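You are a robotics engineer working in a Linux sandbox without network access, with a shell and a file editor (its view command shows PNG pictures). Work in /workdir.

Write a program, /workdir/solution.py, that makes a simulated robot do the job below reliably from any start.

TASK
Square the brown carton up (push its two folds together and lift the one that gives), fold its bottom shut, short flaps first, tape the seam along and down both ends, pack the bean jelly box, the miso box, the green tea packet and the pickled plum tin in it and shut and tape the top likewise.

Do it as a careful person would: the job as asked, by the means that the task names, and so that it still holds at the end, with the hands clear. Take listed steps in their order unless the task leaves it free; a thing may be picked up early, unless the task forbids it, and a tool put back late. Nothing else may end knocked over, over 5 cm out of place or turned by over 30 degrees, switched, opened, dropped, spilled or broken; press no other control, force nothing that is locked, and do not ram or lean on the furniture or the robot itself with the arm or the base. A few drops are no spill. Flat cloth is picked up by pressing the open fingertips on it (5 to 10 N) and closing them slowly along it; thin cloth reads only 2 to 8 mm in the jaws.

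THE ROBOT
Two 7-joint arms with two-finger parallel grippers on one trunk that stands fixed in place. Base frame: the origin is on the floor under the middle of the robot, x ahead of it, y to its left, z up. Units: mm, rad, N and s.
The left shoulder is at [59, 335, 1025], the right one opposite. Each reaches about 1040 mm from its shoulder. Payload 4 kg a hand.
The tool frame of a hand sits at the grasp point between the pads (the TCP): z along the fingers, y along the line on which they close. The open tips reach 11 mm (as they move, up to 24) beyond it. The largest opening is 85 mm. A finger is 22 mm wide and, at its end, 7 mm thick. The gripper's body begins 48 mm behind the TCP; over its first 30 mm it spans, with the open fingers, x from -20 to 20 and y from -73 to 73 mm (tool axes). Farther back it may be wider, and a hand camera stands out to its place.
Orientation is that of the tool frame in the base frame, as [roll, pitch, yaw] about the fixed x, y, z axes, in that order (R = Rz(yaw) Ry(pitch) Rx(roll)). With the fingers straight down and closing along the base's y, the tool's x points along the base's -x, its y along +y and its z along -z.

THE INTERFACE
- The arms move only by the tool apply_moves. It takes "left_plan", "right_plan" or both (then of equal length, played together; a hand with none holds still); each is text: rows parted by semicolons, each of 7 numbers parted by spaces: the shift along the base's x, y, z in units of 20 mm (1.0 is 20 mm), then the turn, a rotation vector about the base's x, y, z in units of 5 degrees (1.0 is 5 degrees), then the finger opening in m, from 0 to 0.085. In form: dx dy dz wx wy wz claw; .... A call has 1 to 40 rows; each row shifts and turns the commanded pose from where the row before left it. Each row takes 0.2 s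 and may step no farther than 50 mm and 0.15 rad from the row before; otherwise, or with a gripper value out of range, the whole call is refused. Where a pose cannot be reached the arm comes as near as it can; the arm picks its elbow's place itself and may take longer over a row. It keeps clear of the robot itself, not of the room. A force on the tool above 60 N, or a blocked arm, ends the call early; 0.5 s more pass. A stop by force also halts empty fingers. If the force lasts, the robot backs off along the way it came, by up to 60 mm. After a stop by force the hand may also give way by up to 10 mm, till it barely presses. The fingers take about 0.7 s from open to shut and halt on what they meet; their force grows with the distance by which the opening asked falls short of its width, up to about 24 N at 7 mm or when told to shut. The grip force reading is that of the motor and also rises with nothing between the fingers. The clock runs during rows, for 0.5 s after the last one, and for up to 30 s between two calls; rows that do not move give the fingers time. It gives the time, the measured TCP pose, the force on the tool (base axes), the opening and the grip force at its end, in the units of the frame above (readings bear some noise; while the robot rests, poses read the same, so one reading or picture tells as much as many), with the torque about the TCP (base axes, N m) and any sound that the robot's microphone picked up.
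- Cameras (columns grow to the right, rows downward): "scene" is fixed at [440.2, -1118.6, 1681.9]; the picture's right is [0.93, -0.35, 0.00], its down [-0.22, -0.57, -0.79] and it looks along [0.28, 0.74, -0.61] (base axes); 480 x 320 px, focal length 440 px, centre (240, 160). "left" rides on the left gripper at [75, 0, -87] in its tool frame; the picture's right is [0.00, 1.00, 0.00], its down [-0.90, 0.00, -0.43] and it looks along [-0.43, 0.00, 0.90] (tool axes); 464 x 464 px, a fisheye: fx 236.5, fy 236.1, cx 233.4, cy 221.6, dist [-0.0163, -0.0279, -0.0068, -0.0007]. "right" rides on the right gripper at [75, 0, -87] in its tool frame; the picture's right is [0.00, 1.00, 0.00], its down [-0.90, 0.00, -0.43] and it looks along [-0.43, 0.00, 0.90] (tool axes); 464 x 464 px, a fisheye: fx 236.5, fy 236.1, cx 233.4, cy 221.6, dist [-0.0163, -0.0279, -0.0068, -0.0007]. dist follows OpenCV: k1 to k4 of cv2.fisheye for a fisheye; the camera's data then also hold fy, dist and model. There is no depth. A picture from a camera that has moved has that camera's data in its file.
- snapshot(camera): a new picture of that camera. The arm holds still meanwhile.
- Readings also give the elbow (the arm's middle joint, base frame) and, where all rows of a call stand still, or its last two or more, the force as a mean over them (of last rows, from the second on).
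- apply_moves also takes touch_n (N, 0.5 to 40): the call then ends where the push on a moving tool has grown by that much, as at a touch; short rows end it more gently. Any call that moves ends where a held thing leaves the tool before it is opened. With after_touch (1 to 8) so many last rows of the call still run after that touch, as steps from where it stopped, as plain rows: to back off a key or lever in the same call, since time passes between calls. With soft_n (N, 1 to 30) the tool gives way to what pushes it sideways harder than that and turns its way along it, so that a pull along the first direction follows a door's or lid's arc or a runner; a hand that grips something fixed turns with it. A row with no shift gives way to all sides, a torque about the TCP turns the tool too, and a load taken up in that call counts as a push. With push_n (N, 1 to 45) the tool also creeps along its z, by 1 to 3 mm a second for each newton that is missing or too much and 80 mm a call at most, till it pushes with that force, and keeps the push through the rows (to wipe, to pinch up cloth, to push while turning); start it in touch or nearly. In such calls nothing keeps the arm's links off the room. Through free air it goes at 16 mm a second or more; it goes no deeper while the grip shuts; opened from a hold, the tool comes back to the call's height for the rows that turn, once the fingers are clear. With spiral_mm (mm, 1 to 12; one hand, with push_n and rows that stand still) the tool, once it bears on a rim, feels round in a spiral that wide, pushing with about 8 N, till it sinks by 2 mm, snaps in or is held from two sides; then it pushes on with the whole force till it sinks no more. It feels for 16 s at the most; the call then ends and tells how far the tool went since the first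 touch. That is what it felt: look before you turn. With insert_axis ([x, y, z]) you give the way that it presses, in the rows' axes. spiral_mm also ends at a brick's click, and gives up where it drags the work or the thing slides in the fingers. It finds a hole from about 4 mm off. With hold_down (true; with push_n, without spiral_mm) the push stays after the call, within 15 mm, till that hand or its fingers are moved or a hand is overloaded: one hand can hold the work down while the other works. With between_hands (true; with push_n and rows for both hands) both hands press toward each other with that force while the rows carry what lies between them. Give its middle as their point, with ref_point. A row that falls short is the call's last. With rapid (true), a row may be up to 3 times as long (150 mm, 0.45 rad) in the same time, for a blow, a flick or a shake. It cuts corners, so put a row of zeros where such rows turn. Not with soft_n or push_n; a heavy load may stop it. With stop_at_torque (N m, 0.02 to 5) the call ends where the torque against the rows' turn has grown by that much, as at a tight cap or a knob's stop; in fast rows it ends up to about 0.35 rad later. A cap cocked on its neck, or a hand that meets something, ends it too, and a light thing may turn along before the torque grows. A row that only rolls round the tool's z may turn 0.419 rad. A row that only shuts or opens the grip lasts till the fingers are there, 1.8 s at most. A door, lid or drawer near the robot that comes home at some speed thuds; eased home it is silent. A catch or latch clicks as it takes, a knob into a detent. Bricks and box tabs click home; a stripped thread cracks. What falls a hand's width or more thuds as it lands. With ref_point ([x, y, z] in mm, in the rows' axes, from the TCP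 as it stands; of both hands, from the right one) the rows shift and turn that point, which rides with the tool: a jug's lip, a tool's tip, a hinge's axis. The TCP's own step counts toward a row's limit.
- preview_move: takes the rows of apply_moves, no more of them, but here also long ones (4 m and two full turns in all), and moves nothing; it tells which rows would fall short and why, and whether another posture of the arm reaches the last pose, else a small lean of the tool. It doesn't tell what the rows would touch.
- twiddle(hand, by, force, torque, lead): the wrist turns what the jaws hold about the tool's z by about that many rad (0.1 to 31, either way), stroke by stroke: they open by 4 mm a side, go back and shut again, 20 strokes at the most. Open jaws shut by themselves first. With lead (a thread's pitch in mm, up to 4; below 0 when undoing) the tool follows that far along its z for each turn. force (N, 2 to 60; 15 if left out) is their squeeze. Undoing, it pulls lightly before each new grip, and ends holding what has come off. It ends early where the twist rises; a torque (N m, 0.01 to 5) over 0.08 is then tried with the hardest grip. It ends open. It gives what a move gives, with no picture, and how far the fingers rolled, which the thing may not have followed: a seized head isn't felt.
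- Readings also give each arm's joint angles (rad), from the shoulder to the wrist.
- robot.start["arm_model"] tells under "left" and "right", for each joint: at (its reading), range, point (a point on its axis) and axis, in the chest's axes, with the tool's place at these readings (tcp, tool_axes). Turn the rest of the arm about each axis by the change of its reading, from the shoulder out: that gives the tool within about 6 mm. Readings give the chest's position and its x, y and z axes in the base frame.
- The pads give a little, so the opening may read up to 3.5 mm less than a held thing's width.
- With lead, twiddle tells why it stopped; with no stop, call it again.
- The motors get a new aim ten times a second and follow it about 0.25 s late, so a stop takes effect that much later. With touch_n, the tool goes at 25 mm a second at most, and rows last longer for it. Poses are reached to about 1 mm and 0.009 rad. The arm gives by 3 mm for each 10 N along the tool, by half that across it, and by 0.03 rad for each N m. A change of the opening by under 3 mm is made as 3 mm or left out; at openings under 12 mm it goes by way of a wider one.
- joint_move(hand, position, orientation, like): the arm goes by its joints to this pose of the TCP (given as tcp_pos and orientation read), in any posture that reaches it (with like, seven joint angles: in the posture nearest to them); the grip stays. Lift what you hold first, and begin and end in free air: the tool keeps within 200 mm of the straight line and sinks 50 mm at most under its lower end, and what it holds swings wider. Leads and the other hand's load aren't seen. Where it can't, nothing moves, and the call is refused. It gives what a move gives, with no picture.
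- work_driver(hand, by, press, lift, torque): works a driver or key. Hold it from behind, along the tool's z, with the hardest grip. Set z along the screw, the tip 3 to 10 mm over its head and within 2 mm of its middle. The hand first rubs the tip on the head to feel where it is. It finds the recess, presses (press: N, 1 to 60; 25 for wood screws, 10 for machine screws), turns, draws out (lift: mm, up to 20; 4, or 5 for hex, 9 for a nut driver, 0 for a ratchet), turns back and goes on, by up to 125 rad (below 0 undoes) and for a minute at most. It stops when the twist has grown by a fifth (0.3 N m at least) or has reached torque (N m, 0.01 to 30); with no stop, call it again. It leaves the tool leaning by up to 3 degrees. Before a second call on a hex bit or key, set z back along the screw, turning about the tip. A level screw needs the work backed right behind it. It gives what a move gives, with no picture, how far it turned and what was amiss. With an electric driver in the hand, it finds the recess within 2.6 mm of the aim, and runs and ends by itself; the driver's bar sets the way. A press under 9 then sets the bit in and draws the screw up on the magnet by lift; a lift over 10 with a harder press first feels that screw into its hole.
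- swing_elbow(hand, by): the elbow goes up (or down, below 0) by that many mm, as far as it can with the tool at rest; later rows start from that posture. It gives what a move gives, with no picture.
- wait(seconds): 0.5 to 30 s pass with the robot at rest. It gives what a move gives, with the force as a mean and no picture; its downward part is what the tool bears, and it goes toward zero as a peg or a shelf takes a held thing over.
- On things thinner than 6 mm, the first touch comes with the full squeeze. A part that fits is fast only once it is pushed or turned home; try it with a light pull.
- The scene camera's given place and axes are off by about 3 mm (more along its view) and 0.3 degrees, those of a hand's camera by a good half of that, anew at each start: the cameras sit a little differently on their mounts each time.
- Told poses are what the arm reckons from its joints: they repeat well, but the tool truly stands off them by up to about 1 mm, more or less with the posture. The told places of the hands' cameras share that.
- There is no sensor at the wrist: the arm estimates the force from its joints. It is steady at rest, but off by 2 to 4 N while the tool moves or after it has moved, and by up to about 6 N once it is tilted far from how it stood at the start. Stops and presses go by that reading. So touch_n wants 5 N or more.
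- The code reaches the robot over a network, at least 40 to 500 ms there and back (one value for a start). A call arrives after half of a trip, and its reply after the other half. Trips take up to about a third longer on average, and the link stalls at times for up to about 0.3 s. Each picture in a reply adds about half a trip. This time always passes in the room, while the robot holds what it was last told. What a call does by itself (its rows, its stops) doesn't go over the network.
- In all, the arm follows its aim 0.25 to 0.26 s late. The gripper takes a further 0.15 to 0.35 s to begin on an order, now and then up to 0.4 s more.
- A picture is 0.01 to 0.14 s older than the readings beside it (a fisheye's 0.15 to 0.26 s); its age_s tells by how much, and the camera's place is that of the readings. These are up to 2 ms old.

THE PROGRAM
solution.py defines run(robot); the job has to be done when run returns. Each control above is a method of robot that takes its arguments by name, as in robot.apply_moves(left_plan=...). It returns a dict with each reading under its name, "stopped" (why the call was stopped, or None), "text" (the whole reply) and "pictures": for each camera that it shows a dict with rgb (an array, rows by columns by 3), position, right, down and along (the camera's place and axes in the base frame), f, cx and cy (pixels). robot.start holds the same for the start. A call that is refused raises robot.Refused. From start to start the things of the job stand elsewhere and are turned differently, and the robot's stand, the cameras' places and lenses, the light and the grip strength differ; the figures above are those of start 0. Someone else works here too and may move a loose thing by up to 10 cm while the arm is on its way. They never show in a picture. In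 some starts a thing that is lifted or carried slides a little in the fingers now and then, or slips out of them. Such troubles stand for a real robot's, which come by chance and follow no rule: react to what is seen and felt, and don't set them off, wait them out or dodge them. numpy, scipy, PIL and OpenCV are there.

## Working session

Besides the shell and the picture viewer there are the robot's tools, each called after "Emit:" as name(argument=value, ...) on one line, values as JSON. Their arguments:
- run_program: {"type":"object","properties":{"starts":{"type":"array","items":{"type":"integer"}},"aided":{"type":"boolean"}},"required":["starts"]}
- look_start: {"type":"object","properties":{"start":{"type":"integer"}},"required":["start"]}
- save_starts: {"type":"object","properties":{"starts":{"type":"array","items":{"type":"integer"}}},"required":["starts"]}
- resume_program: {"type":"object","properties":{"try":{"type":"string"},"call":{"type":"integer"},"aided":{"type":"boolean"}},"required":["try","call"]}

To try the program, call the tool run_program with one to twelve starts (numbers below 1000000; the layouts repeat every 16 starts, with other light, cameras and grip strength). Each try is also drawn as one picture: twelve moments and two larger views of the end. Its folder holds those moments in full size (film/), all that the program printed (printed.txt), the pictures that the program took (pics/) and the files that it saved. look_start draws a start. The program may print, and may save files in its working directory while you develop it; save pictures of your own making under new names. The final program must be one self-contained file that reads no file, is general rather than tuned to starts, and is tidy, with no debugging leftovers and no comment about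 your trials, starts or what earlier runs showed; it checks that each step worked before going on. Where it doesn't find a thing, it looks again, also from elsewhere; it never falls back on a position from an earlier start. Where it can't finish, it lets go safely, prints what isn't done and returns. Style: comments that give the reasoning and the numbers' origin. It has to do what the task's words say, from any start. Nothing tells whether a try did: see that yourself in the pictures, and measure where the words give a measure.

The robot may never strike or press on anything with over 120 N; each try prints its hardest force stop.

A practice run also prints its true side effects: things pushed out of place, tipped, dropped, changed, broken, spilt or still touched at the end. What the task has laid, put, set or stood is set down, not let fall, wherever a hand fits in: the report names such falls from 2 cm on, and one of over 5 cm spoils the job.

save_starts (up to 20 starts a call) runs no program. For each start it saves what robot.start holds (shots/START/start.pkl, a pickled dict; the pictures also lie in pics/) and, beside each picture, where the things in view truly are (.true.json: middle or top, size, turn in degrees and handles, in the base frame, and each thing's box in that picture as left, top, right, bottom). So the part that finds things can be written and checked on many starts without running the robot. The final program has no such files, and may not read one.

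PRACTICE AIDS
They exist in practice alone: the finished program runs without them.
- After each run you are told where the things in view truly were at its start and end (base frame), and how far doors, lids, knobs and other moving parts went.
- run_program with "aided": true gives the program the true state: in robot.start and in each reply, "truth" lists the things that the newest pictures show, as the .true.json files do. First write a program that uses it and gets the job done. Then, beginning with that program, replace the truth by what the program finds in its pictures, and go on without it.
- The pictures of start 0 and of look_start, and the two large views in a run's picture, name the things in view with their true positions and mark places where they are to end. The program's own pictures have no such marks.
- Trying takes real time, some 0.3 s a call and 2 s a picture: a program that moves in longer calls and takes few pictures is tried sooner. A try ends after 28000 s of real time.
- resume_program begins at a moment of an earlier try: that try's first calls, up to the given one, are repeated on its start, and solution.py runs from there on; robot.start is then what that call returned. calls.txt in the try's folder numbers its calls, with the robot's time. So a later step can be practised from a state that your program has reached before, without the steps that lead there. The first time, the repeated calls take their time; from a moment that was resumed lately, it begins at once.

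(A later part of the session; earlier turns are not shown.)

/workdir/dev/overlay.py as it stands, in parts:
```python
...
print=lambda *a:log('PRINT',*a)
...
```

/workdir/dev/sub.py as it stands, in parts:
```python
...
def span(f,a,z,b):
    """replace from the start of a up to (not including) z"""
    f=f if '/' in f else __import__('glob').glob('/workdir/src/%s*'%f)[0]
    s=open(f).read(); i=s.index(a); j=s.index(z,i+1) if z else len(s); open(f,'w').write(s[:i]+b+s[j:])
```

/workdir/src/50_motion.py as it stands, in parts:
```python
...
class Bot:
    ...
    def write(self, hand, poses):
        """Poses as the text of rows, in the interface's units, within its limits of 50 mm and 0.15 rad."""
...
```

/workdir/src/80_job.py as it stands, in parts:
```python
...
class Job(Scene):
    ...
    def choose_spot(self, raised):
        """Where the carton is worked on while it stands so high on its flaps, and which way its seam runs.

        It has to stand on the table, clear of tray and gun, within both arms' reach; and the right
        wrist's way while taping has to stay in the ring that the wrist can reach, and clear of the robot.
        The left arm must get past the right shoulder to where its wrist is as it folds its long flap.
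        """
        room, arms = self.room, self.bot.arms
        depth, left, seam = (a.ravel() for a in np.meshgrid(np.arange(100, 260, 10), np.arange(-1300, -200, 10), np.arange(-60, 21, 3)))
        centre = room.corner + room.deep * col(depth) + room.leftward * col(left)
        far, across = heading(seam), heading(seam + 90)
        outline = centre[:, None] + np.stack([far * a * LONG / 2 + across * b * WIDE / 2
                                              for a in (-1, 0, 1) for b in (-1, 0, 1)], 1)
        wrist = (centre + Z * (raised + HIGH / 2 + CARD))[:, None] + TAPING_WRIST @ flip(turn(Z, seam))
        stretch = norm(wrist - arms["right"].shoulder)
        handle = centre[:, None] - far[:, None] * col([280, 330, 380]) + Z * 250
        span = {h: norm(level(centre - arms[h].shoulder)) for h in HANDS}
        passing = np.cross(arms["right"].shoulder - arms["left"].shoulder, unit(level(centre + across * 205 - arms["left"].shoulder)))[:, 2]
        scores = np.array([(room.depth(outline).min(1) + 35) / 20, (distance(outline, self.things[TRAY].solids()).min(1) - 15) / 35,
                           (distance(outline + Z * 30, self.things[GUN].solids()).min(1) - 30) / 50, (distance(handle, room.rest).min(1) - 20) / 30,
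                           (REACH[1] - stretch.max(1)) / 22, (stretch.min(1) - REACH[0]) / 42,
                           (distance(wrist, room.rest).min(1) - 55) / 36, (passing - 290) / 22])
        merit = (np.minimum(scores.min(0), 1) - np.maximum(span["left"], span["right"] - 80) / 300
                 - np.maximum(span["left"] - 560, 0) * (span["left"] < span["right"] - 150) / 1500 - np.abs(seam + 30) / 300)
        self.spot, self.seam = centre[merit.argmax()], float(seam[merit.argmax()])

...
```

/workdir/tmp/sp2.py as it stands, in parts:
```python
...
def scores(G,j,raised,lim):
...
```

```bash
cd /workdir && sed -n 1,257p src/80_job.py
```

```text
# ---------------------------------------------------------------------------------------
# Knowing where things are
# ---------------------------------------------------------------------------------------

class Scene:
    """Where everything is thought to be, and the looking that keeps that true."""

    def __init__(self, robot):
        self.bot = Bot(robot)
        self.greys = dict.fromkeys(HANDS, GREY)
        self.room = self.carton = None
        self.things = {}    # by name, what lies about
        self.packed = {}    # by name, what is in the carton, in the carton's own frame
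        self.grip = None    # while the right hand has the gun: the tool's place and axes in the gun's frame
        self.busy = set()   # the hands that hold flaps down
        self.taken = None   # the name of what has been picked up and not yet put down, and the hand

    def contents(self, carton=None):
        carton = carton or self.carton
        return [thing.turned(carton.axes, carton.centre + carton.axes @ thing.centre) for thing in self.packed.values()]

    def around(self, carton=None, without=()):
        """Everything that can be bumped into. Things that are to stay untouched count larger, by what they may be off."""
        carton = carton or self.carton
        unexplored = self.room.table + np.r_[70 * Z, np.zeros(12)]
        return np.vstack([self.room.table, self.room.rest, carton.solids() if carton else unexplored]
                         + [thing.solids() for thing in self.contents(carton)]
                         + [thing.solids(9 if name == TRAY else 4) for name, thing in self.things.items() if name not in without])

    def nearest(self, point):
        """The hands, the one with the shorter way to a point first."""
        return sorted(HANDS, key=lambda h: norm(self.bot.arms[h].shoulder - point))

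    def view(self, hand):
        self.bot.call("snapshot", camera=hand)
        return View(self.bot.last["pictures"][hand], np.vstack([self.bot.balls(h, False) for h in HANDS]), self.greys[hand])

    def look_at(self, hand, target, turned=0):
        """Takes a hand to where it sees a point from as high above as it can."""
        bot, solids = self.bot, self.around()
        home = bearing(bot.arms[hand].shoulder - target) + turned
        looks = ((plan_look, bot, hand, target, solids, bot.told[hand].gap, (300, 420), (home - 50, home + 50), (0, lean)) for lean in (20, 45, 65))
        bot.begin(best_plan(bot, "look", looks), solids)

    def stand_back(self, hand, postures=()):
        """Takes a hand to where it sees the carton, clear of the other arm as that is now and in these postures."""
        bot, solids = self.bot, self.around()
        other = np.vstack([bot.balls(OTHER[hand])] + [bot.arms[OTHER[hand]].balls(q, 85) for q in postures])
        look = (clear_of, other, plan_look, bot, hand, self.carton.centre, solids, bot.told[hand].gap)
        bot.begin(best_plan(bot, "stand back", [look]), solids)

    def hiding(self, name):
        """The blocks that may hide a thing."""
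        others = [self.carton, *self.contents(), *self.things.values()]
        return np.vstack([NOTHING] + [thing.solids() for thing in others if thing and thing.name not in (name, TRAY)])

    def search(self, guesses, views, reach=120, swing=30):
        """Finds a thing near one of some guesses; where these views don't show it, free hands look again from elsewhere.

        Gives the thing, and whether the hands could stay where they were.
        """
        name, centre = guesses[0].name, guesses[0].centre
        hands = [h for h in self.nearest(centre) if h not in self.busy | self.bot.carrying]
        for again, turned in enumerate((0, 60, -60, 0, 120, None)):
            thing, fit = find(views, guesses, self.hiding(name), reach + 40 * again, min(swing + 30 * again, 180), self.bot.random)
            # It takes less to show that a thing is where it was.
            if fit.convincing(0.33 if near(thing, guesses[0]) else 0.44 - 0.015 * again):
                return thing, not again
            if turned is None or not hands:
                raise Trouble("I could not find the " + name)
            hand = hands[again // 3 % len(hands)]
            with contextlib.suppress(NoWay):
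                self.look_at(hand, centre, turned)
            views = [self.view(hand)]

    def review(self, views, but):
        """Looks at whatever else lies near the hands. Tells whether all of it is still where it was, within what plans allow."""
        still = True
        for name, thing in self.things.items():
            if name not in (but, *(self.taken or ())) and min(distance(self.bot.place(h), thing.solids()) for h in HANDS) < 170:
                seen, fit = find(views, [thing], self.hiding(name), 110, 30, self.bot.random)
                if fit.convincing(0.55):
                    self.things[name], still = seen, still and near(seen, thing, 14, 180 if name == TIN else 10)
        return still

    def survey(self):
        """The tray is looked for on the table's left third, the carton on its middle and the gun on its right."""
        room = self.room = find_room([View(picture) for picture in self.bot.robot.start["pictures"].values()])
        at = lambda left, depth=180: room.corner + room.deep * col(depth) + room.leftward * col(left)
        for hand, left in zip(HANDS, (-330, -950)):
            self.look_at(hand, at(left))
        views, random = [], self.bot.random
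        for hand in HANDS:
            view = self.view(hand)
            self.greys[hand] = view.grey(at(random.uniform(-1350, -20, 3000), random.uniform(30, 400, 3000)))
            views.append(view.against(self.greys[hand]))
        # Flat cartons lie with their bottom flaps toward the packer.
        flat = Carton(at(-650), np.column_stack([room.leftward, Z, room.deep]), 2).resting()
        carton = self.search([flat], views, 250, 50)[0]
        self.things[GUN] = self.search([Thing(GUN, at(-950), turn(Z, room.yaw)).resting()], views, 250, 90)[0]
        tray = self.things[TRAY] = self.search(Thing(TRAY, at(-330), turn(Z, room.yaw)).resting().both_ways(), views, 250, 50)[0]
        for name in GOODS:
            guess = Thing(name, tray.centre, tray.axes).resting(TABLE + TRAY_FLOOR)
            self.things[name] = self.search(guess.both_ways(), views, 120, 50)[0]
        self.carton = carton

    def see_carton(self, *rivals):
        """Looks where the carton is, or whether one of these rival states is nearer the truth.

        Tells whether the hands, and the things beside them, have stayed where they were.
        """
        views = [self.view(h) for h in HANDS]
        if not self.busy:
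            self.carton, stayed = self.search([self.carton, *rivals], views)
            return stayed and self.review(views, "carton")
        # Held down, it can't have gone far; and the hands that hold it may see next to nothing of it.
        carton, fit = find(views, [self.carton], NOTHING, 10, 4, self.bot.random)
        if fit.convincing() and near(carton, self.carton, 40, 15):
            self.carton = carton
        return True

    def see_flaps(self, walls, searched=False):
        """Measures how far some upper flaps are folded."""
        views = [self.view(h) for h in HANDS]
        for wall in walls:
            state = lambda n: self.carton.folded(wall, n[3]).moved(n * (1, 1, 1, 0))
            fits = [Fit(views, lambda n: state(n).looks(), Carton.colours, (0, 0, 0, angle), (5, 5, 3, 7), NOTHING, self.bot.random)
                    for angle in range(0, 91, 10)]
            # Without clear evidence to the contrary, the flap is where it should be.
            best = max(fits, key=lambda f: f.worth - min(abs(f.numbers[3] - self.carton.flaps[1, wall]) / 4, 5))
            if best.convincing():
                self.carton = state(best.numbers)
            elif not searched:      # the whole carton may have slid
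                self.see_carton(self.carton.folded(walls, 10))
                return self.see_flaps(walls, True)

    def see_thing(self, name, hand):
        """The same for any other thing."""
        views = [self.view(hand)]
        self.things[name], stayed = self.search(self.things[name].both_ways(), views, swing=45)
        return stayed and self.review(views, name)

    def note_packed(self, thing):
        axes = self.carton.axes
        self.packed[thing.name], self.taken = thing.turned(axes.T, (thing.centre - self.carton.centre) @ axes), None
        del self.things[thing.name]

    def find_fallen(self, name, hand):
        """What has slipped out of a hand may lie on any side: on the table, on the tray, or in the carton."""
        carton, below = self.carton, self.bot.place(hand)
        sides = [np.eye(3), turn(X, 90), turn(Y, 90), turn(X, 180)][:3 + (name == TIN)]
        if name == GUN:     # on its edge, it rests on its handle's end and on its roll or its roller
            sides[1:] = turn(Y, -21) @ turn(X, -90), turn(Y, 6.5) @ turn(X, 90), turn(X, 180)
        self.things.pop(name, None)
        if name != GUN and (np.abs((below - carton.centre) @ carton.axes)[:2] < (LONG / 2, WIDE / 2)).all():
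            guesses = [Thing(name, below, side).resting(carton.centre[2] - HIGH / 2 + SUNK) for side in sides]
            self.things[name], fit = find([self.view(h) for h in HANDS], guesses, self.hiding(name), 80, 180, self.bot.random)
            return self.note_packed(self.things[name])
        with contextlib.suppress(NoWay):
            self.look_at(hand, level(below, TABLE))
        # A tall thing's outline changes as it turns, so each side is tried four ways round.
        guesses = [Thing(name, below, turn(Z, yaw) @ side).resting(TABLE + TRAY_FLOOR / 2 * (name != GUN))
                   for side in sides for yaw in range(0, 360, 90)]
        self.things[name] = self.search(guesses, [self.view(hand)], 200, 50)[0]

    def hold_gun(self, grip):
        """Notes how the right hand holds the gun, or (None) that it doesn't."""
        self.grip = grip
        self.bot.arms["right"].load = (np.zeros((0, 5)) if grip is None
                                       else np.hstack([(GUN_BALLS[:, :3] - grip[0]) @ grip[1], GUN_BALLS[:, 3:]]))

    def see_grip(self):
        """Between the pads the gun can slide two ways and pivot. Tells whether its roller is still where it was."""
        place, tool, grip, view = self.bot.place("right"), self.bot.tool("right"), self.grip, self.view("right")
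        slid = lambda n: (grip[0] + vec(n[0], 0, n[1]), turn(Y, n[2]) @ grip[1])

        def gun(held):
            return Thing(GUN, place - tool @ held[1].T @ held[0], tool @ held[1].T)

        fits = [Fit([view], lambda n: gun(slid(n)).looks(), gun(grip).colours, (along, 0, pivot), (5, 5, 4), NOTHING, self.bot.random)
                for pivot in range(-32, 33, 8) for along in (-20, 0, 20)]
        best = max(fits, key=lambda f: f.worth - norm(f.numbers) / 4)
        if best.support < 0.45:
            raise Trouble("the tape gun is not in the hand as it should be")
        self.hold_gun(slid(best.numbers))
        roller = [held.centre + held.axes @ ROLLER for held in (gun(grip), gun(self.grip))]
        return norm(roller[1] - roller[0]) < 5


# ---------------------------------------------------------------------------------------
# The job
# ---------------------------------------------------------------------------------------

class Job(Scene):
    def __init__(self, robot):
        super().__init__(robot)
        self.spot = self.seam = None        # where the carton is worked on, and its seam's bearing
        self.folds, self.holding = {}, None     # each hand's plan for its long flap; the left hand's pose on both
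        self.gun_home = self.gun_taken = None   # where the gun belongs, if it was slid nearer, and where it was picked up
        self.again = 0                      # how often the present step has been begun anew

    def plan(self, what, plans, idle):
        """The best of some plans. If the idle hand leaves no way, it is planned without, and then stands back farther."""
        try:
            return best_plan(self.bot, what, plans())
        except NoWay:
            if not idle:
                raise
        plan = best_plan(self.bot, what, [(clear_of, self.bot.balls(idle)[:1], *option) for option in plans()])
        self.stand_back(idle, plan.joints[OTHER[idle]][::2])
        return plan

    def prepare(self, what, plans, name="carton", hand=None, idle=None):
        """Plans a step and goes to its start. There, and again just above a thing, it looks whether that has been moved."""
        def unmoved():
            stayed = self.see_thing(name, hand) if hand else self.see_carton()
            return stayed and plan.follow(planned, self.things.get(name, self.carton))

        for _ in range(5):
            planned, plan = self.things.get(name, self.carton), self.plan(what, plans, idle)
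            self.bot.begin(plan, self.around())
            if unmoved():
                if "hover" not in plan.stages:
                    return plan
                self.bot.play(plan, "hover")
                if unmoved():
                    return plan
        raise Trouble("the %s kept moving" % name)

    def check_squeeze(self, leftward, least, most):
        """Whether something between the hands holds them apart, by so many mm more than they were told."""
        bot = self.bot
        return least < sum(SIDE[h] * (bot.place(h) - bot.told[h].place) @ leftward for h in HANDS) < most

    def check_there(self, hand, slack):
        """Whether nothing keeps a hand more than slack mm from where it was told to be."""
        return norm(self.bot.place(hand) - self.bot.told[hand].place) < slack

    def check_height(self, hand, least, most):
        """Whether a hand is kept so many mm higher than it was told to be."""
        return least < (self.bot.place(hand) - self.bot.told[hand].place)[2] < most

    def check_gap(self, hand, width):
        return -4.5 < self.bot.gap(hand) - width < 3

    def take(self, plan, stage, name, hand, width):
        """Goes down round a thing, feeling for anything in the way, and grips it."""
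        bot = self.bot
        if not bot.play(plan, stage, step=8, touch_n=9):
            bot.grip(**{hand: 0})
            self.taken = name, hand
            if self.check_gap(hand, width):
                return
        raise Trouble("the fingers did not get hold of the " + name)
```

```bash
cd /workdir && python3 - <<'E'
p='src/80_job.py'; s=open(p).read()
a='''        merit = (np.minimum(scores.min(0), 1) - np.maximum(span["left"], span["right"] - 80) / 300
                 - np.maximum(span["left"] - 560, 0) * (span["left"] < span["right"] - 150) / 1500 - np.abs(seam + 30) / 300)
'''
b='''        # Well to the robot's left, the left arm holds the flaps from their far side; on a raised carton it reaches no farther than 580 mm.
        overreach = np.maximum(span["left"] - 570, 0) * (span["left"] < span["right"] - 150) / (100 if raised else 1500)
        merit = np.minimum(scores.min(0), 1) - np.maximum(span["left"], span["right"] - 80) / 300 - overreach - np.abs(seam + 30) / 300
'''
assert a in s; open(p,'w').write(s.replace(a,b))
E
(time python3 dev/mock.py 11,10) 2>&1 | tail -30; sed -n 353,805p src/80_job.py
```

```text
11 spot [630.6 270.8 740. ] -30.0 spot [651.8 249.6 740. ] -24.0 5:fold=0.41 7:tape=0.58 15:fold=0.34 17:tape=0.62 SLID SLID SLID | == END call 322 t=845 {'rip': 82, 'snap': 2} (137s)
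10 spot [607.2 221.9 740. ] -27.0 spot [572.7 272.  740. ] -18.0 17:tape=0.64 SLID SLID SLID | == END call 326 t=860 {'rip': 82, 'snap': 2} (93s)

real	2m17.733s
user	3m46.104s
sys	0m0.999s
        bot.play(plan, "upright", step=7, angle=0.06)
        bot.play(plan, "let go", step=25)
        bot.play(plan, "beyond", step=8)
        bot.call("wait", seconds=15)    # card creeps: the creases take their set only after some seconds
        bot.play(plan, "back", step=8)
        bot.play(plan, "leave")
        flat, self.carton = self.carton, plan.outcome().but(skew=88).resting()
        self.see_carton(flat)

    def square(self):
        """A tip that is too high passes over the fold, one that is too low gives it no lever: so other heights are tried.

        The carton is slid first where the hands can't get at both folds, or would be too stretched to turn it afterwards.
        """
        heights, fold = [0, -1.3, 1.3, -2.6, 0], self.carton.axes[:, 0] * (LONG + WIDE) / 2
        if self.carton.skew < 70 and max(norm(level(self.carton.centre + fold * SIDE[h] - self.bot.arms[h].shoulder)) for h in HANDS) > 870:
            self.slide_carton()
        for _ in range(8):
            if self.carton.skew > 70 or not heights:
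                break
            try:
                self.lift_fold(heights[0])
                del heights[0]
            except NoWay:
                self.slide_carton()
        if self.carton.skew < 70:
            raise Trouble("the carton's fold did not give")

    def quarter_turn(self, index, end):
        """Turns the carton about one of its axes (by index) toward having its end (+1 or -1) up."""
        def plans():
            carton = self.carton
            axis = carton.axes[:, index] * np.sign(carton.axes[:, index] @ heading(self.room.yaw / 2 + 90))
            senses = [s for s in (1, -1) if (turn(axis, 90 * s) @ carton.axes[:, 2])[2] * end > -0.5]
            wanted = wrap(self.seam + 90 * index - bearing(axis), 180)
            for yaw, spot in ((np.clip(wanted, -25, 25), self.spot), (0, carton.centre)):
                for driver, sense in itertools.product(self.nearest(carton.centre), senses):
                    yield (plan_quarter_turn, carton, axis, sense, driver, yaw, spot, self.around)

        plan = self.prepare("turn the carton", plans)
        self.bot.play(plan, "near")
        self.bot.play(plan, "take", step=5)
        self.bot.play(plan, "turn", step=12, angle=0.07)
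        self.bot.play(plan, "set", step=5)
        self.bot.play(plan, "leave")
        unturned, self.carton = self.carton, plan.outcome()
        self.see_carton(unturned.but(centre=level(self.carton.centre, unturned.centre[2])))

    def stand(self, end):
        """Turns the carton till its end (+1 or -1, in its present frame) is up."""
        for _ in range(5):
            upright = self.carton.axes[2]
            if upright[2] * end > 0.7:
                return
            self.quarter_turn(0 if abs(upright[1]) > 0.7 else 1, end)
        raise Trouble("the carton would not turn")

    def turn_over(self):
        self.choose_spot(0)
        self.stand(-1)

    def put_in_place(self):
        """Draws the standing carton to the spot, its seam the right way; and sets it square, unless tape does that."""
        def plans():
            carton = self.carton
            upright = [i for i in range(4) if carton.flaps[1, i] < 15]
            for yaw in sorted((self.seam, self.seam + 180), key=lambda a: abs(wrap(a - bearing(carton.axes[:, 0])))):
                goal = carton.turned(turn(Z, yaw - bearing(carton.axes[:, 0])), level(self.spot, carton.centre[2]))
                for wall in sorted(upright, key=lambda i: norm(carton.wall(i)[0] - bot.arms[hand].shoulder) + 100 * (i % 2)):
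                    walls = {hand: wall, OTHER[hand]: (wall + 2) % 4} if both else {hand: wall}
                    yield plan_drag, walls, carton, goal.but(skew=90) if both else goal, self.around

        bot, leeway = self.bot, 2.2 + 2 * (self.carton.flaps[1, [1, 3]].min() > 45)     # from 5 degrees on, short flaps bind
        for attempt in range(5):
            self.carton = self.carton.facing(self.seam)
            off, turned = norm(level(self.carton.centre - self.spot)), abs(bearing(self.carton.axes[:, 0]) - self.seam)
            askew = self.carton.flaps[0].min() < 45 and abs(self.carton.skew - 90) > leeway + attempt / 4
            if off < 14 and turned < 4 and not askew:
                return
            both = askew and off < 40 and turned < 12
            hand = self.nearest(self.spot)[1 if both else 0]
            if not both:
                self.stand_back(OTHER[hand])
            try:
                plan = self.prepare("move the carton", plans, idle=None if both else OTHER[hand])
            except NoWay:
                if not both:
                    raise
                leeway = np.inf     # only one hand reaches an upright flap: the flaps will have to square it as they go in
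                continue
            bot.play(plan, "near", step=12)
            bot.grip(**dict.fromkeys(plan.ways, 0))
            bot.play(plan, "drag", "set", gap=0, step=12, angle=0.07)
            bot.grip(**dict.fromkeys(plan.ways, 26))
            bot.play(plan, "leave")
            self.carton = plan.outcome()
            self.see_carton()
        raise Trouble("the carton would not go to its place")

    def deepest(self, wall):
        """How far a short flap can be folded in before its tip meets what is packed."""
        inward = self.carton.axes[:, 0] * (2 - wall)
        tops = [corners(thing.solids())[..., 2].max() for thing in self.contents() if (thing.centre - self.carton.centre) @ inward > 0]
        room = self.carton.flap(wall)[0][2] - max(tops, default=0) - 3
        return 90 + np.degrees(np.arcsin(min(room / FLAP, 0.45)))

    def crease(self):
        """Folds each short flap in, so that it stays more than half shut."""
        bot, hands = self.bot, self.nearest(self.spot)
        for _ in range(7):
            self.put_in_place()
            wall = min((1, 3), key=lambda i: (self.carton.flaps[1, i] > 45, self.deepest(i)))
            if self.carton.flaps[1, wall] > 45:
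                return
            self.stand_back(hands[1])
            try:
                plan = self.prepare("fold a short flap", lambda: [
                    (plan_crease, hands[0], self.carton, wall, self.deepest(wall) - less, self.around) for less in (0, 8)], idle=hands[1])
            except NoWay:
                hands.reverse()
                continue
            bot.play(plan, "near")
            bot.play(plan, "edge", step=4)
            if self.carton.flaps[1, wall] < 10 and self.check_there(hands[0], 3):
                bot.retreat()       # the fingers have gone down beside the edge
                self.see_flaps([wall])
                continue
            bot.play(plan, "fold", step=6, angle=0.06)
            if self.check_there(hands[0], 9):
                bot.call("wait", seconds=8)     # for the crease to take its set
            bot.play(plan, "leave", step=12)
            self.carton = plan.outcome()
            self.see_flaps([wall])
        raise Trouble("a short flap would not fold")

    def fold_long(self, plan, hand):
        """Folding a long flap takes up to 15 N; far more means that it has met a short flap's edge."""
        bot, self.folds[hand] = self.bot, plan
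        bot.play(plan, "near", only=hand, step=10)
        if bot.play(plan, "fold", only=hand, step=6, angle=0.06, touch_n=32):
            raise Trouble("a long flap jammed")
        bot.play(plan, "press", only=hand, step=6)
        if not self.check_height(hand, 4, HOLD + 2):
            raise Trouble("a long flap did not fold")

    def fold_three(self):
        """Folds the short flaps, and one hand holds them down till the other one has folded a long flap onto them."""
        if self.busy:       # it has been tried before, and the flaps have sprung back since
            self.busy, self.carton = set(), self.carton.folded([1, 3], 0.6 * SPANNED)
            self.see_flaps([0, 1, 2, 3])
        self.crease()
        plan = self.prepare("fold a long flap", lambda: [
            (plan_long_flap, hand, self.carton, self.around, wall)
            for hand in self.nearest(self.carton.centre)[::-1][:1 + self.again] for wall in sorted((1, 3), key=self.deepest)])
        bot, helper, holder = self.bot, plan.arguments[0], OTHER[plan.arguments[0]]
        bot.play(plan, "over", only=holder)
        bot.play(plan, "catch", "span", only=holder, step=5, angle=0.05)
        self.carton, self.busy = self.carton.folded([1, 3], SPANNED), {holder}
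        self.see_carton()
        plan.follow(plan.result, self.carton)
        self.fold_long(plan, helper)
        bot.play(plan, "withdraw", only=holder)
        bot.play(plan, "turn", only=helper, step=6)
        self.carton, self.busy = plan.outcome(), {helper}

    def reseat(self, hand):
        """A hand that holds a long flap may have dragged the carton, and be in the other flap's way. Then it eases
        off and slides to its place. Tells whether it had to.
        """
        bot, plan = self.bot, self.folds[hand]
        plan.follow(plan.result, self.carton)
        seat = plan.poses("press", "turn")[hand][-1]
        off = norm(level(seat.place - bot.told[hand].place)) > 7
        bot.go({hand: [Pose(level(bot.place(hand), seat.place[2] + 20), bot.tool(hand), 0), seat + Z * 20] * int(off) + [seat]}, step=5)
        return off

    def fold_last(self):
        """Folds the other long flap, and leaves the left hand holding them all."""
        bot, hand, plan = self.bot, next(h for h in HANDS if h not in self.busy), None
        if hand == "right":
            later = bot.arms["left"].balls(self.folds["left"].joints["left"][-1], 62)
        else:   # the right arm as it is, and its wrist as it will be at the seam's end
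            later = np.vstack([bot.balls("right"), np.c_[self.carton.centre + TAPING_WRIST[-2:] @ self.carton.axes.T, [42, 42]]])
        for _ in range(3):
            if not self.reseat(OTHER[hand]) and plan:
                break
            plan = self.prepare("fold a long flap", lambda: [(plan_long_flap, hand, self.carton, self.around, None, later)])
        self.fold_long(plan, hand)
        bot.play(plan, "turn", step=6, angle=0.06)
        bot.play(self.folds["left"], "spread", "hold", only="left", step=5)
        bot.play(self.folds["right"], "leave", only="right")
        self.holding, self.busy = self.folds["left"].poses("spread")["left"][-1], {"left"}
        self.carton = self.carton.folded([0, 1, 2, 3], 90)
        self.see_carton()

    def slide_gun(self, goal):
        """goal() gives where the gun is to lie."""
        bot = self.bot
        plan = self.prepare("slide the tape gun", lambda: [(plan_gun_slide, self.things[GUN], goal(), self.around(without=[GUN]))], GUN, "right")
        self.take(plan, "on", GUN, "right", 22)
        bot.play(plan, "slide", gap=0, step=8, angle=0.04)
        bot.grip(right=50)
        bot.play(plan, "leave")
        self.things[GUN], self.taken = plan.outcome(), None

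    def fetch_gun(self):
        """Brings a gun that has fallen back to about where, and how, it lay."""
        bot = self.bot
        for _ in range(5):
            if near(self.things[GUN], self.gun_taken, 80, 30):
                return
            plan = self.prepare("fetch the tape gun", lambda: [
                (plan_gun_fetch, self.things[GUN], self.gun_taken, self.around(without=[GUN]))], GUN, "right")
            gap = bot.told["right"].gap
            self.take(plan, "on", GUN, "right", 22 if gap < 60 else 55)
            bot.play(plan, "slide", gap=0, step=10, angle=0.06)
            bot.grip(right=gap)
            bot.play(plan, "leave", step=12)
            self.find_fallen(GUN, "right")
        raise Trouble("the tape gun would not lie as it should")

    def take_gun(self):
        """The gun is carried by a steep grip; where the arm doesn't reach that, it first slides the gun nearer."""
        def excess():
            way = bot.arms["right"].shoulder - at_gun(self.things[GUN], grip, 0).back(WRIST).place
            return unit(level(way)), norm(way) - REACH[1] + 20

        def nearer():
            home.append(self.things[GUN])
            return home[-1].turned(np.eye(3), home[-1].centre + excess()[0] * (excess()[1] + 15))

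        bot, grip, home = self.bot, gun_grip(), []
        if self.gun_taken:
            self.fetch_gun()
        if excess()[1] > 0:
            self.slide_gun(nearer)
            if not self.gun_taken:      # else it has only fallen there
                self.gun_home = self.gun_home or home[-1]
        plan = self.prepare("take the tape gun", lambda: [(plan_gun, self.things[GUN], grip, self.around())], GUN, "right")
        self.take(plan, "on", GUN, "right", 22)
        lying = self.things.pop(GUN)
        self.gun_taken = self.gun_taken or lying
        self.hold_gun(grip)
        bot.carrying.add("right")
        bot.play(plan, "up", gap=0, step=10)
        self.see_grip()

    def roll(self, plan, stage, into, extra, bounds, give=4.8):
        """Rolls tape onto a face of the carton, and gives the shift into that face which this took.

        The tape sticks under 5 N or more, but 8 N prise the gun out of line. So the roller goes a
        little at a time, and its aim is corrected (within bounds) till the arm gives by so many mm.
        """
        bot = self.bot
        for pose in plan.poses(stage)["right"]:
            bot.go({"right": [pose + into * extra]}, step=6, angle=0.05)
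            extra = np.clip(extra + give - (bot.told["right"].place - bot.place("right")) @ into, *bounds)
        return extra

    def roll_end(self, plan, stage, into):
        for more in (0, 3):
            since = len(self.bot.heard)
            extra = self.roll(plan, stage, into, more, (more, more + 6), 4.8 + more)
            if self.check_tape(since, 2):
                return {"right": into * extra}
        raise Trouble("the tape did not stick to the carton's end")

    def check_tape(self, since, rips):
        """Whether tape has been heard coming off the roll so often, which it does every 18 mm, before it snapped."""
        return (self.bot.heard[since:] + ["snap"]).index("snap") >= rips

    def lay_tape(self, plan):
        bot, far = self.bot, self.carton.axes[:, 0]
        bot.play(plan, "lower", step=6)
        self.roll_end(plan, "up", -far)
        since = len(bot.heard)
        bot.play(plan, "over", only="right", step=6, angle=0.05)
        extra = self.roll(plan, "on", -Z, 0, (-6, 8))
        if not self.check_tape(since, 4):
            raise Trouble("the tape did not stick to the flaps")
        bot.play(plan, "make way", only="left", step=12)
        bot.play(plan, "brace", only="left", step=6)
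        self.holding = plan.poses("brace")["left"][0] + Z * HOLD
        self.roll(plan, "along", -Z, extra, (extra - 3, extra + 3))
        bot.play(plan, "round", only="right", shift={"right": -Z * extra}, step=6, angle=0.05)
        shift = self.roll_end(plan, "down", far)
        if not self.check_tape(since, 13):
            raise Trouble("the tape did not stick all along the seam")
        for stage in ("cut", "cut again"):
            bot.play(plan, stage, only="right", shift=shift, step=4, angle=0.03)
            if bot.heard[-1] == "snap":
                return
        if "snap" not in bot.heard[since:]:
            raise Trouble("the blade did not cut the tape")

    def tape(self):
        if self.grip:       # a try has failed, and the gun may have shifted in the fingers
            self.put_gun_back()
            self.see_carton()
        self.take_gun()
        bot, solids = self.bot, self.around()
        for _ in range(4):
            plan = best_plan(bot, "tape the seam", [(plan_tape, self.carton, self.grip, self.holding, solids)])
            bot.begin(plan, solids)
            if self.see_grip():
                break
        try:
            self.lay_tape(plan)
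        except Trouble:
            # Going back the way it came would drag at the carton: the gun is drawn off along its handle.
            bot.go({"right": [Pose(bot.place("right"), bot.tool("right"), 0) - bot.tool("right") @ self.grip[1][0] * 70]})
            bot.trail = []
            raise
        bot.play(plan, "leave", only="right", step=10)
        bot.play(plan, "let go")
        self.busy, bot.trail = set(), []

    def put_gun_back(self):
        if not self.grip:
            self.take_gun()
        bot, solids = self.bot, self.around()
        self.see_grip()
        if not self.busy:
            self.stand_back("left")
        for _ in range(4):
            grip = self.grip
            self.hold_gun(None)     # the plan is to bring the gun to the table, not to keep it clear of it
            try:
                plan = best_plan(bot, "put the tape gun back", [(plan_gun, self.gun_taken, grip, solids, 0)])
            finally:
                self.hold_gun(grip)
            bot.begin(plan, solids)
            if self.see_grip():
                break
        lying = plan.poses("on")["right"][0]
        bot.go({"right": [lying + Z * 15]})
        bot.go({"right": [lying + Z * -2]}, step=3)
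        bot.carrying.clear()
        self.hold_gun(None)
        self.things[GUN], self.gun_taken, self.taken = self.gun_taken, None, None
        bot.grip(right=50)
        bot.go({"right": [p.opened(50) for p in plan.poses("start", "hover")["right"][::-1]]})
        bot.trail = []
        self.see_thing(GUN, "right")

    def finish_seam(self):
        if self.gun_taken:
            self.put_gun_back()
        self.see_carton()

    def slide_gun_home(self):
        if self.gun_home:
            self.slide_gun(lambda: self.gun_home)

    def feet(self, name):
        """Where a thing may stand. The hand fits in only on the carton's middle line, so there is a stack toward each end.

        They are kept as low as can be, for the short flaps must dip in to take a crease. With 12 mm
        left to the end walls, the longest things stand 16 mm apart.
        """
        def stacked(ends):
            """With the rest put toward these ends: how high it all gets, and where this thing stands."""
            spans = [(*np.sort(c[:, 0])[[0, -1]], c[:, 2].max()) for t in self.packed.values() for c in [np.vstack(corners(t.solids()))]]
            for (length, _, height), end in zip(sizes, ends):
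                along, floor = end * min(LONG / 2 - 12 - length / 2, 62), SUNK - HIGH / 2
                under = [span for span in spans if span[0] - 4 < along + length / 2 and along - length / 2 < span[1] + 4]
                if under:
                    low, high, floor = max(under, key=lambda span: span[2])
                    along = np.clip((low + high) / 2, -abs(along), abs(along))
                spans.append((along - length / 2, along + length / 2, floor + height))
            low, high, top = spans[-len(sizes)]
            return round(max(span[2] for span in spans)), vec((low + high) / 2, 0, top - sizes[0][2])

        rest = [name] + [other for other in GOODS if other in self.things and other != name]
        sizes = [self.things[other].outline()[0] for other in rest]
        ways = [min((stacked((end, *ends)) for ends in itertools.product((-1, 1), repeat=len(rest) - 1)), key=lambda s: s[0]) for end in (-1, 1)]
        return [self.carton.centre + self.carton.axes @ foot for top, foot in ways if top == min(way[0] for way in ways)]

    def pack(self, name):
        if name in self.packed:
            return
        bot, (hand, other) = self.bot, self.nearest(self.things[name].centre)
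        self.stand_back(other)
        self.see_carton()
        self.put_in_place()
        carton = self.carton
        plan = self.prepare("pack the " + name, lambda: [
            (plan_pack, hand, self.things[name], spare, carton, foot, self.around(without=[TRAY]), self.around(without=[name]))
            for foot in self.feet(name) for spare in (18, 12)], name, hand, other)
        width = self.things[name].outline()[0][1]
        self.take(plan, "near", name, hand, width)
        bot.carrying.add(hand)
        bot.play(plan, "lift", gap=0, step=12)
        plan.follow(carton, carton)
        bot.play(plan, "carry", gap=0, step=18)
        self.see_carton()
        if not plan.follow(carton, self.carton) or bot.play(plan, "in", gap=0, step=10, touch_n=12):
            raise Trouble("the way into the carton was not free")
        # A touch that comes much too early is the other stack's edge: then the thing goes down nearer to its end wall.
        foot = (plan.outcome().centre - self.carton.centre) @ self.carton.axes
        shift, down = {hand: 0 * Z}, plan.poses("down")[hand][0]
        bot.go({hand: [down.opened(0) - 3 * Z]}, step=4, touch_n=7)
        if (bot.place(hand) - down.place)[2] > 15:
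            shift[hand] = self.carton.axes[:, 0] * np.sign(foot[0]) * 8
            bot.go({hand: [bot.told[hand] + 8 * Z, bot.told[hand] + 8 * Z + shift[hand]]}, step=4)
            bot.go({hand: [down.opened(0) - 3 * Z + shift[hand]]}, step=4, touch_n=7)
        bot.carrying.clear()
        self.note_packed(plan.outcome().moved(np.append(shift[hand][:2], 0)))
        bot.grip(**{hand: width + 9})
        bot.trail = []
        bot.play(plan, "leave", shift=shift, step=15)

    def recover(self):
        """After trouble the hands go back, and what they had picked up and no longer hold is looked for."""
        self.bot.retreat()
        if self.taken and not self.bot.carrying:
            self.hold_gun(None)
            self.find_fallen(*self.taken)

    def manage(self, name, step):
        """Tells whether a step got done. After trouble it is begun anew, from how things then stand, and tighter plans will do."""
        for self.again in range(4):
            self.bot.passable = PASSABLE / 2 ** self.again
            try:
                if self.again:
                    self.recover()
                step()
                self.bot.trail = []
                return True
            except (Trouble, self.bot.robot.Refused) as trouble:
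                print("As I went to %s: %s." % (name, trouble))
        return False

    def give_up(self):
        """Puts down what is held and takes the hands off the carton."""
        def let_go(hand):
            self.bot.go({hand: [self.bot.told[hand].back(60) + Z * 60]}, touch_n=25)

        steps = [self.recover] + [lambda hand=hand: let_go(hand) for hand in self.busy]
        for step in steps + [lambda: self.grip and self.put_gun_back(), lambda: GUN in self.things and self.slide_gun_home()]:
            with contextlib.suppress(Exception):    # whatever fails, the rest is still to be tried
                step()

    def steps(self):
        def seal(end):
            return [("fold the %s's short flaps and a long one" % end, self.fold_three), ("fold its last flap", self.fold_last),
                    ("tape the " + end, self.tape), ("put the tape gun back", self.finish_seam)]

        return ([("find the things", self.survey), ("choose where to work", lambda: self.choose_spot(FLAP)), ("square the carton", self.square),
                 ("stand the carton bottom up", lambda: self.stand(-1)), ("put it in place", self.put_in_place)]
                + seal("bottom")
                + [("turn the carton over", self.turn_over), ("put it in place", self.put_in_place)]
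                + [("pack the " + name, lambda name=name: self.pack(name)) for name in GOODS]
```

```bash
cd /workdir && cat dev/overlay.py | head -90; (time python3 dev/mock.py 3,8,12,14) 2>&1 | tail -30
```

```text
# ================= DEV OVERLAY =================
import pickle, time, json, base64, traceback
np.set_printoptions(precision=1, suppress=True, linewidth=220)
_log=open('log.txt','w') if not globals().get('MOCK') else None
def log(*a):
    s=' '.join(str(x) for x in a)
    if _log: _log.write(s+'\n'); _log.flush()
    else: LOG.append(s)
A=lambda *a:np.array(a,float)
_call=Bot.call
def call(self,control,**kw):
    q0=np.round(self.joints(kw['hand']),2).tolist() if 'hand' in kw else 0
    try: _call(self,control,**kw)
    except Slipped: self.n+=1; log('   SLIPPED at call',self.n,control,self.last['stopped'],{h:(self.place(h),self.gap(h)) for h in HANDS}); raise
    except Exception as e: log('   REFUSED',control,str(e)[:60],kw.get('hand'),q0,np.round(kw.get('like',0),2).tolist()); raise
    self.n=getattr(self,'n',0)+1
    known=('clock','left_','right_','chest','left joints','right joints','stops so far')
    ex=' | '.join(l.split('; the commanded')[0] for l in self.last['text'].split('\n') if l and not l.startswith(known))
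    if control=='joint_move':
        e=np.abs(self.joints(kw['hand'])-kw['like']).max()
        if e>.35 or self.last['stopped']: log('   jm',kw['hand'],'off by %.2f'%e,q0,np.round(kw['like'],2).tolist(),np.round(self.joints(kw['hand']),2).tolist(),ex[:150])
    elif control=='apply_moves': self.ex=getattr(self,'ex','')+ex
Bot.call=call
_go=Bot.go
def drift(b):
    now={t['name']:A(*t['centre']) for t in b.last.get('truth',[]) if t['name'].endswith(' wall')}; old=getattr(b,'walls',{}); c=b.job.carton
    d=[now[n]-old[n] for n in now if n in old]; b.walls=now
    fl=[int(t['now']) for t in b.last.get('truth',[]) if 'flap' in t['name'] and 3<t.get('now',0)<89] if b.tag in('fold','edge') else ''
    return (' C%s'%np.round(max(d,key=norm)@c.axes).astype(int) if d and c and b.k in(5,6,7,15,16,17) and max(map(norm,d))>2.5 else '')+(' fl%s'%fl if fl else '')
def go(self,ways,*a,**kw):
    self.ex=''
    try: return _go(self,ways,*a,**kw)
    finally:
        if VERBOSE and (getattr(self,'tag','') not in('','near','leave') or self.ex or max(norm(self.place(h)-ways[h][-1].place) for h in ways)>3): log('  %3d %5.0f %-9s'%(self.n,self.last['clock'],getattr(self,'tag','')[:9]),' '.join('%s e%s F%s g%.0f%s'%(h[0].upper(),np.round(self.place(h)-ways[h][-1].place).astype(int),np.round(self.force(h)).astype(int),self.gap(h),self.qd.get(h,'')) for h in ways),drift(self),self.ex.replace('heard: ','').replace(', ',' ')[:130])
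        self.tag=''; self.qd={}
Bot.go=go; Bot.qd={}; Bot.tag=""
_play=Bot.play
def play(self,plan,*st,**kw):
    st=[s_ for s_ in st if s_ in plan.stages]
    if not st: return False
    if len(st)>1 and set(st[:-1])&set(FILM):
        for s_ in st: r=play(self,plan,s_,**kw)
        return r
    self.tag='+'.join(st); r=_play(self,plan,*st,**kw)
    k=max(i for i,s in enumerate(plan.stages) if s in st)
    for h in [kw['only']] if kw.get('only') else plan.ways:
        d=np.abs(self.joints(h)-plan.joints[h][k]).max()
        if d>.25: log('      joints of',h,'off plan by %.2f'%d,np.round(self.joints(h),2).tolist(),np.round(plan.joints[h][k],2).tolist())
    if set(st)&set(FILM): self.job.film(st)
    return r
Bot.play=play
def explain(p,bot):
    out=[]; name=lambda k:next(s for s in p.stages[k:] if s)+str(k)
    if not p.best:
        for h,way in p.ways.items():
            arm=bot.arms[h]; sc=np.minimum(1,np.min([arm.stretch(q.place+q.press,q.tool) for q in way],0)); t=[h,'reach',int((sc>.05).sum())]
            for k in range(len(way)):
                al=np.flatnonzero(sc>.05)
                if not len(al): break
                c,r,w=p.placed(arm,h,k,al); v=(distance(c,p.solids[k])-r)/w; sc[al]=np.minimum(sc[al],v.min(1)); n=int((sc>.05).sum())
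                if n<.6*len(al):
                    i=v.min(1).argmax(); j=v[i].argmin(); t+=[name(k),n,'b%s s%d'%(arm.hand(way[k].gap)[j,:3].astype(int),np.argmin([distance(c[i,j][None],x[None])[0] for x in p.solids[k]]))]
            out.append(' '.join(map(str,t)))
        return ' ; '.join(out)
    B={}
    for h,way in p.ways.items():
        arm=bot.arms[h]; i=p.best[h]; B[h]=[]
        for k,q in enumerate(way):
            c,sz=arm.body(p.joints[h][k][None],q.gap); c=c[0]; B[h].append((c,sz)); v=(distance(c,p.solids[k])-sz[:,0])/sz[:,1]; j=v.argmin()
            bn=lambda j:'link%d'%j if j<len(LINKS) else str(arm.hand(q.gap)[j-len(LINKS),:3].astype(int))
            out+=[(v[j],'%s %s %s s%d'%(h[0],name(k),bn(j),np.argmin([distance(c[j][None],x[None])[0] for x in p.solids[k]]))),(arm.stretch((q.place+q.press)[i],q.tool[i]),h[0]+' reach '+name(k)),(arm.ease(p.joints[h][k][None],h in p.through)[0],h[0]+' ease '+name(k)+str(np.round(p.joints[h][k],1)))]
            still=([bot.balls(OTHER[h])]+[b for f,b in p.other.items() if f<=k])[-1]
            if len(p.ways)==1 and still is not None:
                v=(distance_to_balls(c,still)-8-sz[:,0])/sz[:,1]; out.append((v.min(),'%s still %s %s'%(h[0],name(k),bn(v.argmin()))))
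    if len(B)==2:
        for k,((c,s_),(d,t)) in enumerate(zip(B['left'],B['right'])):
            v=(cdist(c,d)-s_[:,:1]-t[:,0]-8)/np.maximum(s_[:,1:],t[:,1]); i,j=np.unravel_index(v.argmin(),v.shape); out.append((v.min(),'apart %s %s-%s'%(name(k),'link%d'%i if i<8 else bot.arms['left'].hand(p.ways['left'][k].gap)[i-8,:3].astype(int),'link%d'%j if j<8 else bot.arms['right'].hand(p.ways['right'][k].gap)[j-8,:3].astype(int))))
    seen=set(); r=[]
    for v,t in sorted(out):
        key=t[:5] if t.split()[1] in('reach','ease','still') or t.startswith('apart') else t[0]
        if key not in seen and len(r)<3 and v<1: seen.add(key); r.append('%.2f %s'%(v,t))
    return ' ; '.join(r)
_choose=Plan.choose
def choose(self,bot):
    _choose(self,bot); t='%.2f'%self.score if self.best else 'reach'
    if self.parent or self.count>1000: bot.tried[-1]+='>'+t; bot.plans[-1]=max(self,bot.plans[-1],key=lambda p:p.merit)
    else: bot.tried.append(t); bot.plans.append(self)
    return self
 3 spot [ 373.8 -565.9  740. ] -18.0 spot [ 373.8 -565.9  740. ] -18.0 SLID | == END call 320 t=848 {'rip': 82, 'snap': 2} (87s)
 8 spot [ 355.9 -508.8  740. ] -12.0 spot [ 355.9 -508.8  740. ] -12.0 SLID | == END call 332 t=887 {'rip': 82, 'snap': 2} (125s)
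12 spot [ 366.  -575.4  740. ] -21.0 spot [ 366.  -575.4  740. ] -21.0 5:fold=0.63 7:tape=0.53 SLID | == END call 316 t=836 {'rip': 82, 'snap': 2} (109s)
14 spot [ 612. -130.  740.] -42.0 spot [ 612. -130.  740.] -45.0 13:pack=0.64 | == END call 315 t=838 {'rip': 82, 'snap': 2} (79s)

real	3m25.488s
user	6m30.746s
sys	0m2.171s
```

```bash
cd /workdir && python3 - <<'E'
p='src/80_job.py'; s=open(p).read()
a='''            except (Trouble, self.bot.robot.Refused) as trouble:
                print('''
b='''            except Exception as trouble:    # a refused call too, or anything unforeseen: the hands must not be left in the work
                print('''
assert a in s; open(p,'w').write(s.replace(a,b))
E
sed -n 90,200p dev/overlay.py | grep -n "manage" ; cp -r src tmp/src_ctx18a; python3 dev/build.py --final && python3 -c "import ast;ast.parse(open('solution.py').read())" && wc solution.py && head -60 solution.py && python3 -m pyflakes solution.py 2>&1 | head; grep -n "open(\|truth\|log(" solution.py
```

```text
  2514  17959 138945 solution.py
"""Squares a flat carton, shuts and tapes its bottom, packs it, and shuts and tapes its top.

Every step looks (a model of the thing is fitted to the hands' pictures), plans (many ways
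of holding the hands are tried against a model of the room and the robot), acts, and checks.
Lengths are in mm and angles in degrees, except for joint angles (rad).
"""
import contextlib
import copy
import itertools
import re

import cv2
import numpy as np
from scipy.spatial.distance import cdist
from scipy.spatial.transform import Rotation

X, Y, Z = np.eye(3)
NOTHING = np.zeros((0, 15))     # no blocks
HANDS = ("left", "right")
OTHER = {"left": "right", "right": "left"}
SIDE = {"left": 1, "right": -1}


class Trouble(Exception):
    """A step could not be planned, was stopped, or did not have its effect."""


class NoWay(Trouble):
    """No pose or route was found for a step; nothing has been touched."""


class Stopped(Trouble):
    """The robot ended a move early."""


class Slipped(Trouble):
    """A carried thing has left the fingers."""


# ---------------------------------------------------------------------------------------
# Geometry. All of it broadcasts, so that hundreds of candidates are handled at once.
# ---------------------------------------------------------------------------------------

def vec(*parts):
    return np.stack(np.broadcast_arrays(*parts), -1).astype(float)


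def col(numbers):
    return np.asarray(numbers, float)[..., None]


def norm(v):
    return np.linalg.norm(v, axis=-1)


def unit(v):
    return v / col(norm(v))


def dot(a, b):
python3.13: No module named pyflakes
960:        logs = np.log(smooth + 6) - 0.15 * np.log(1.04 - smooth / 255)
1178:        warmth = np.clip(np.log(colour[..., 0] / colour[..., 2]) - cast, 0, WOOD.sum())
1807:        """Looks where the carton is, or whether one of these rival states is nearer the truth.
```

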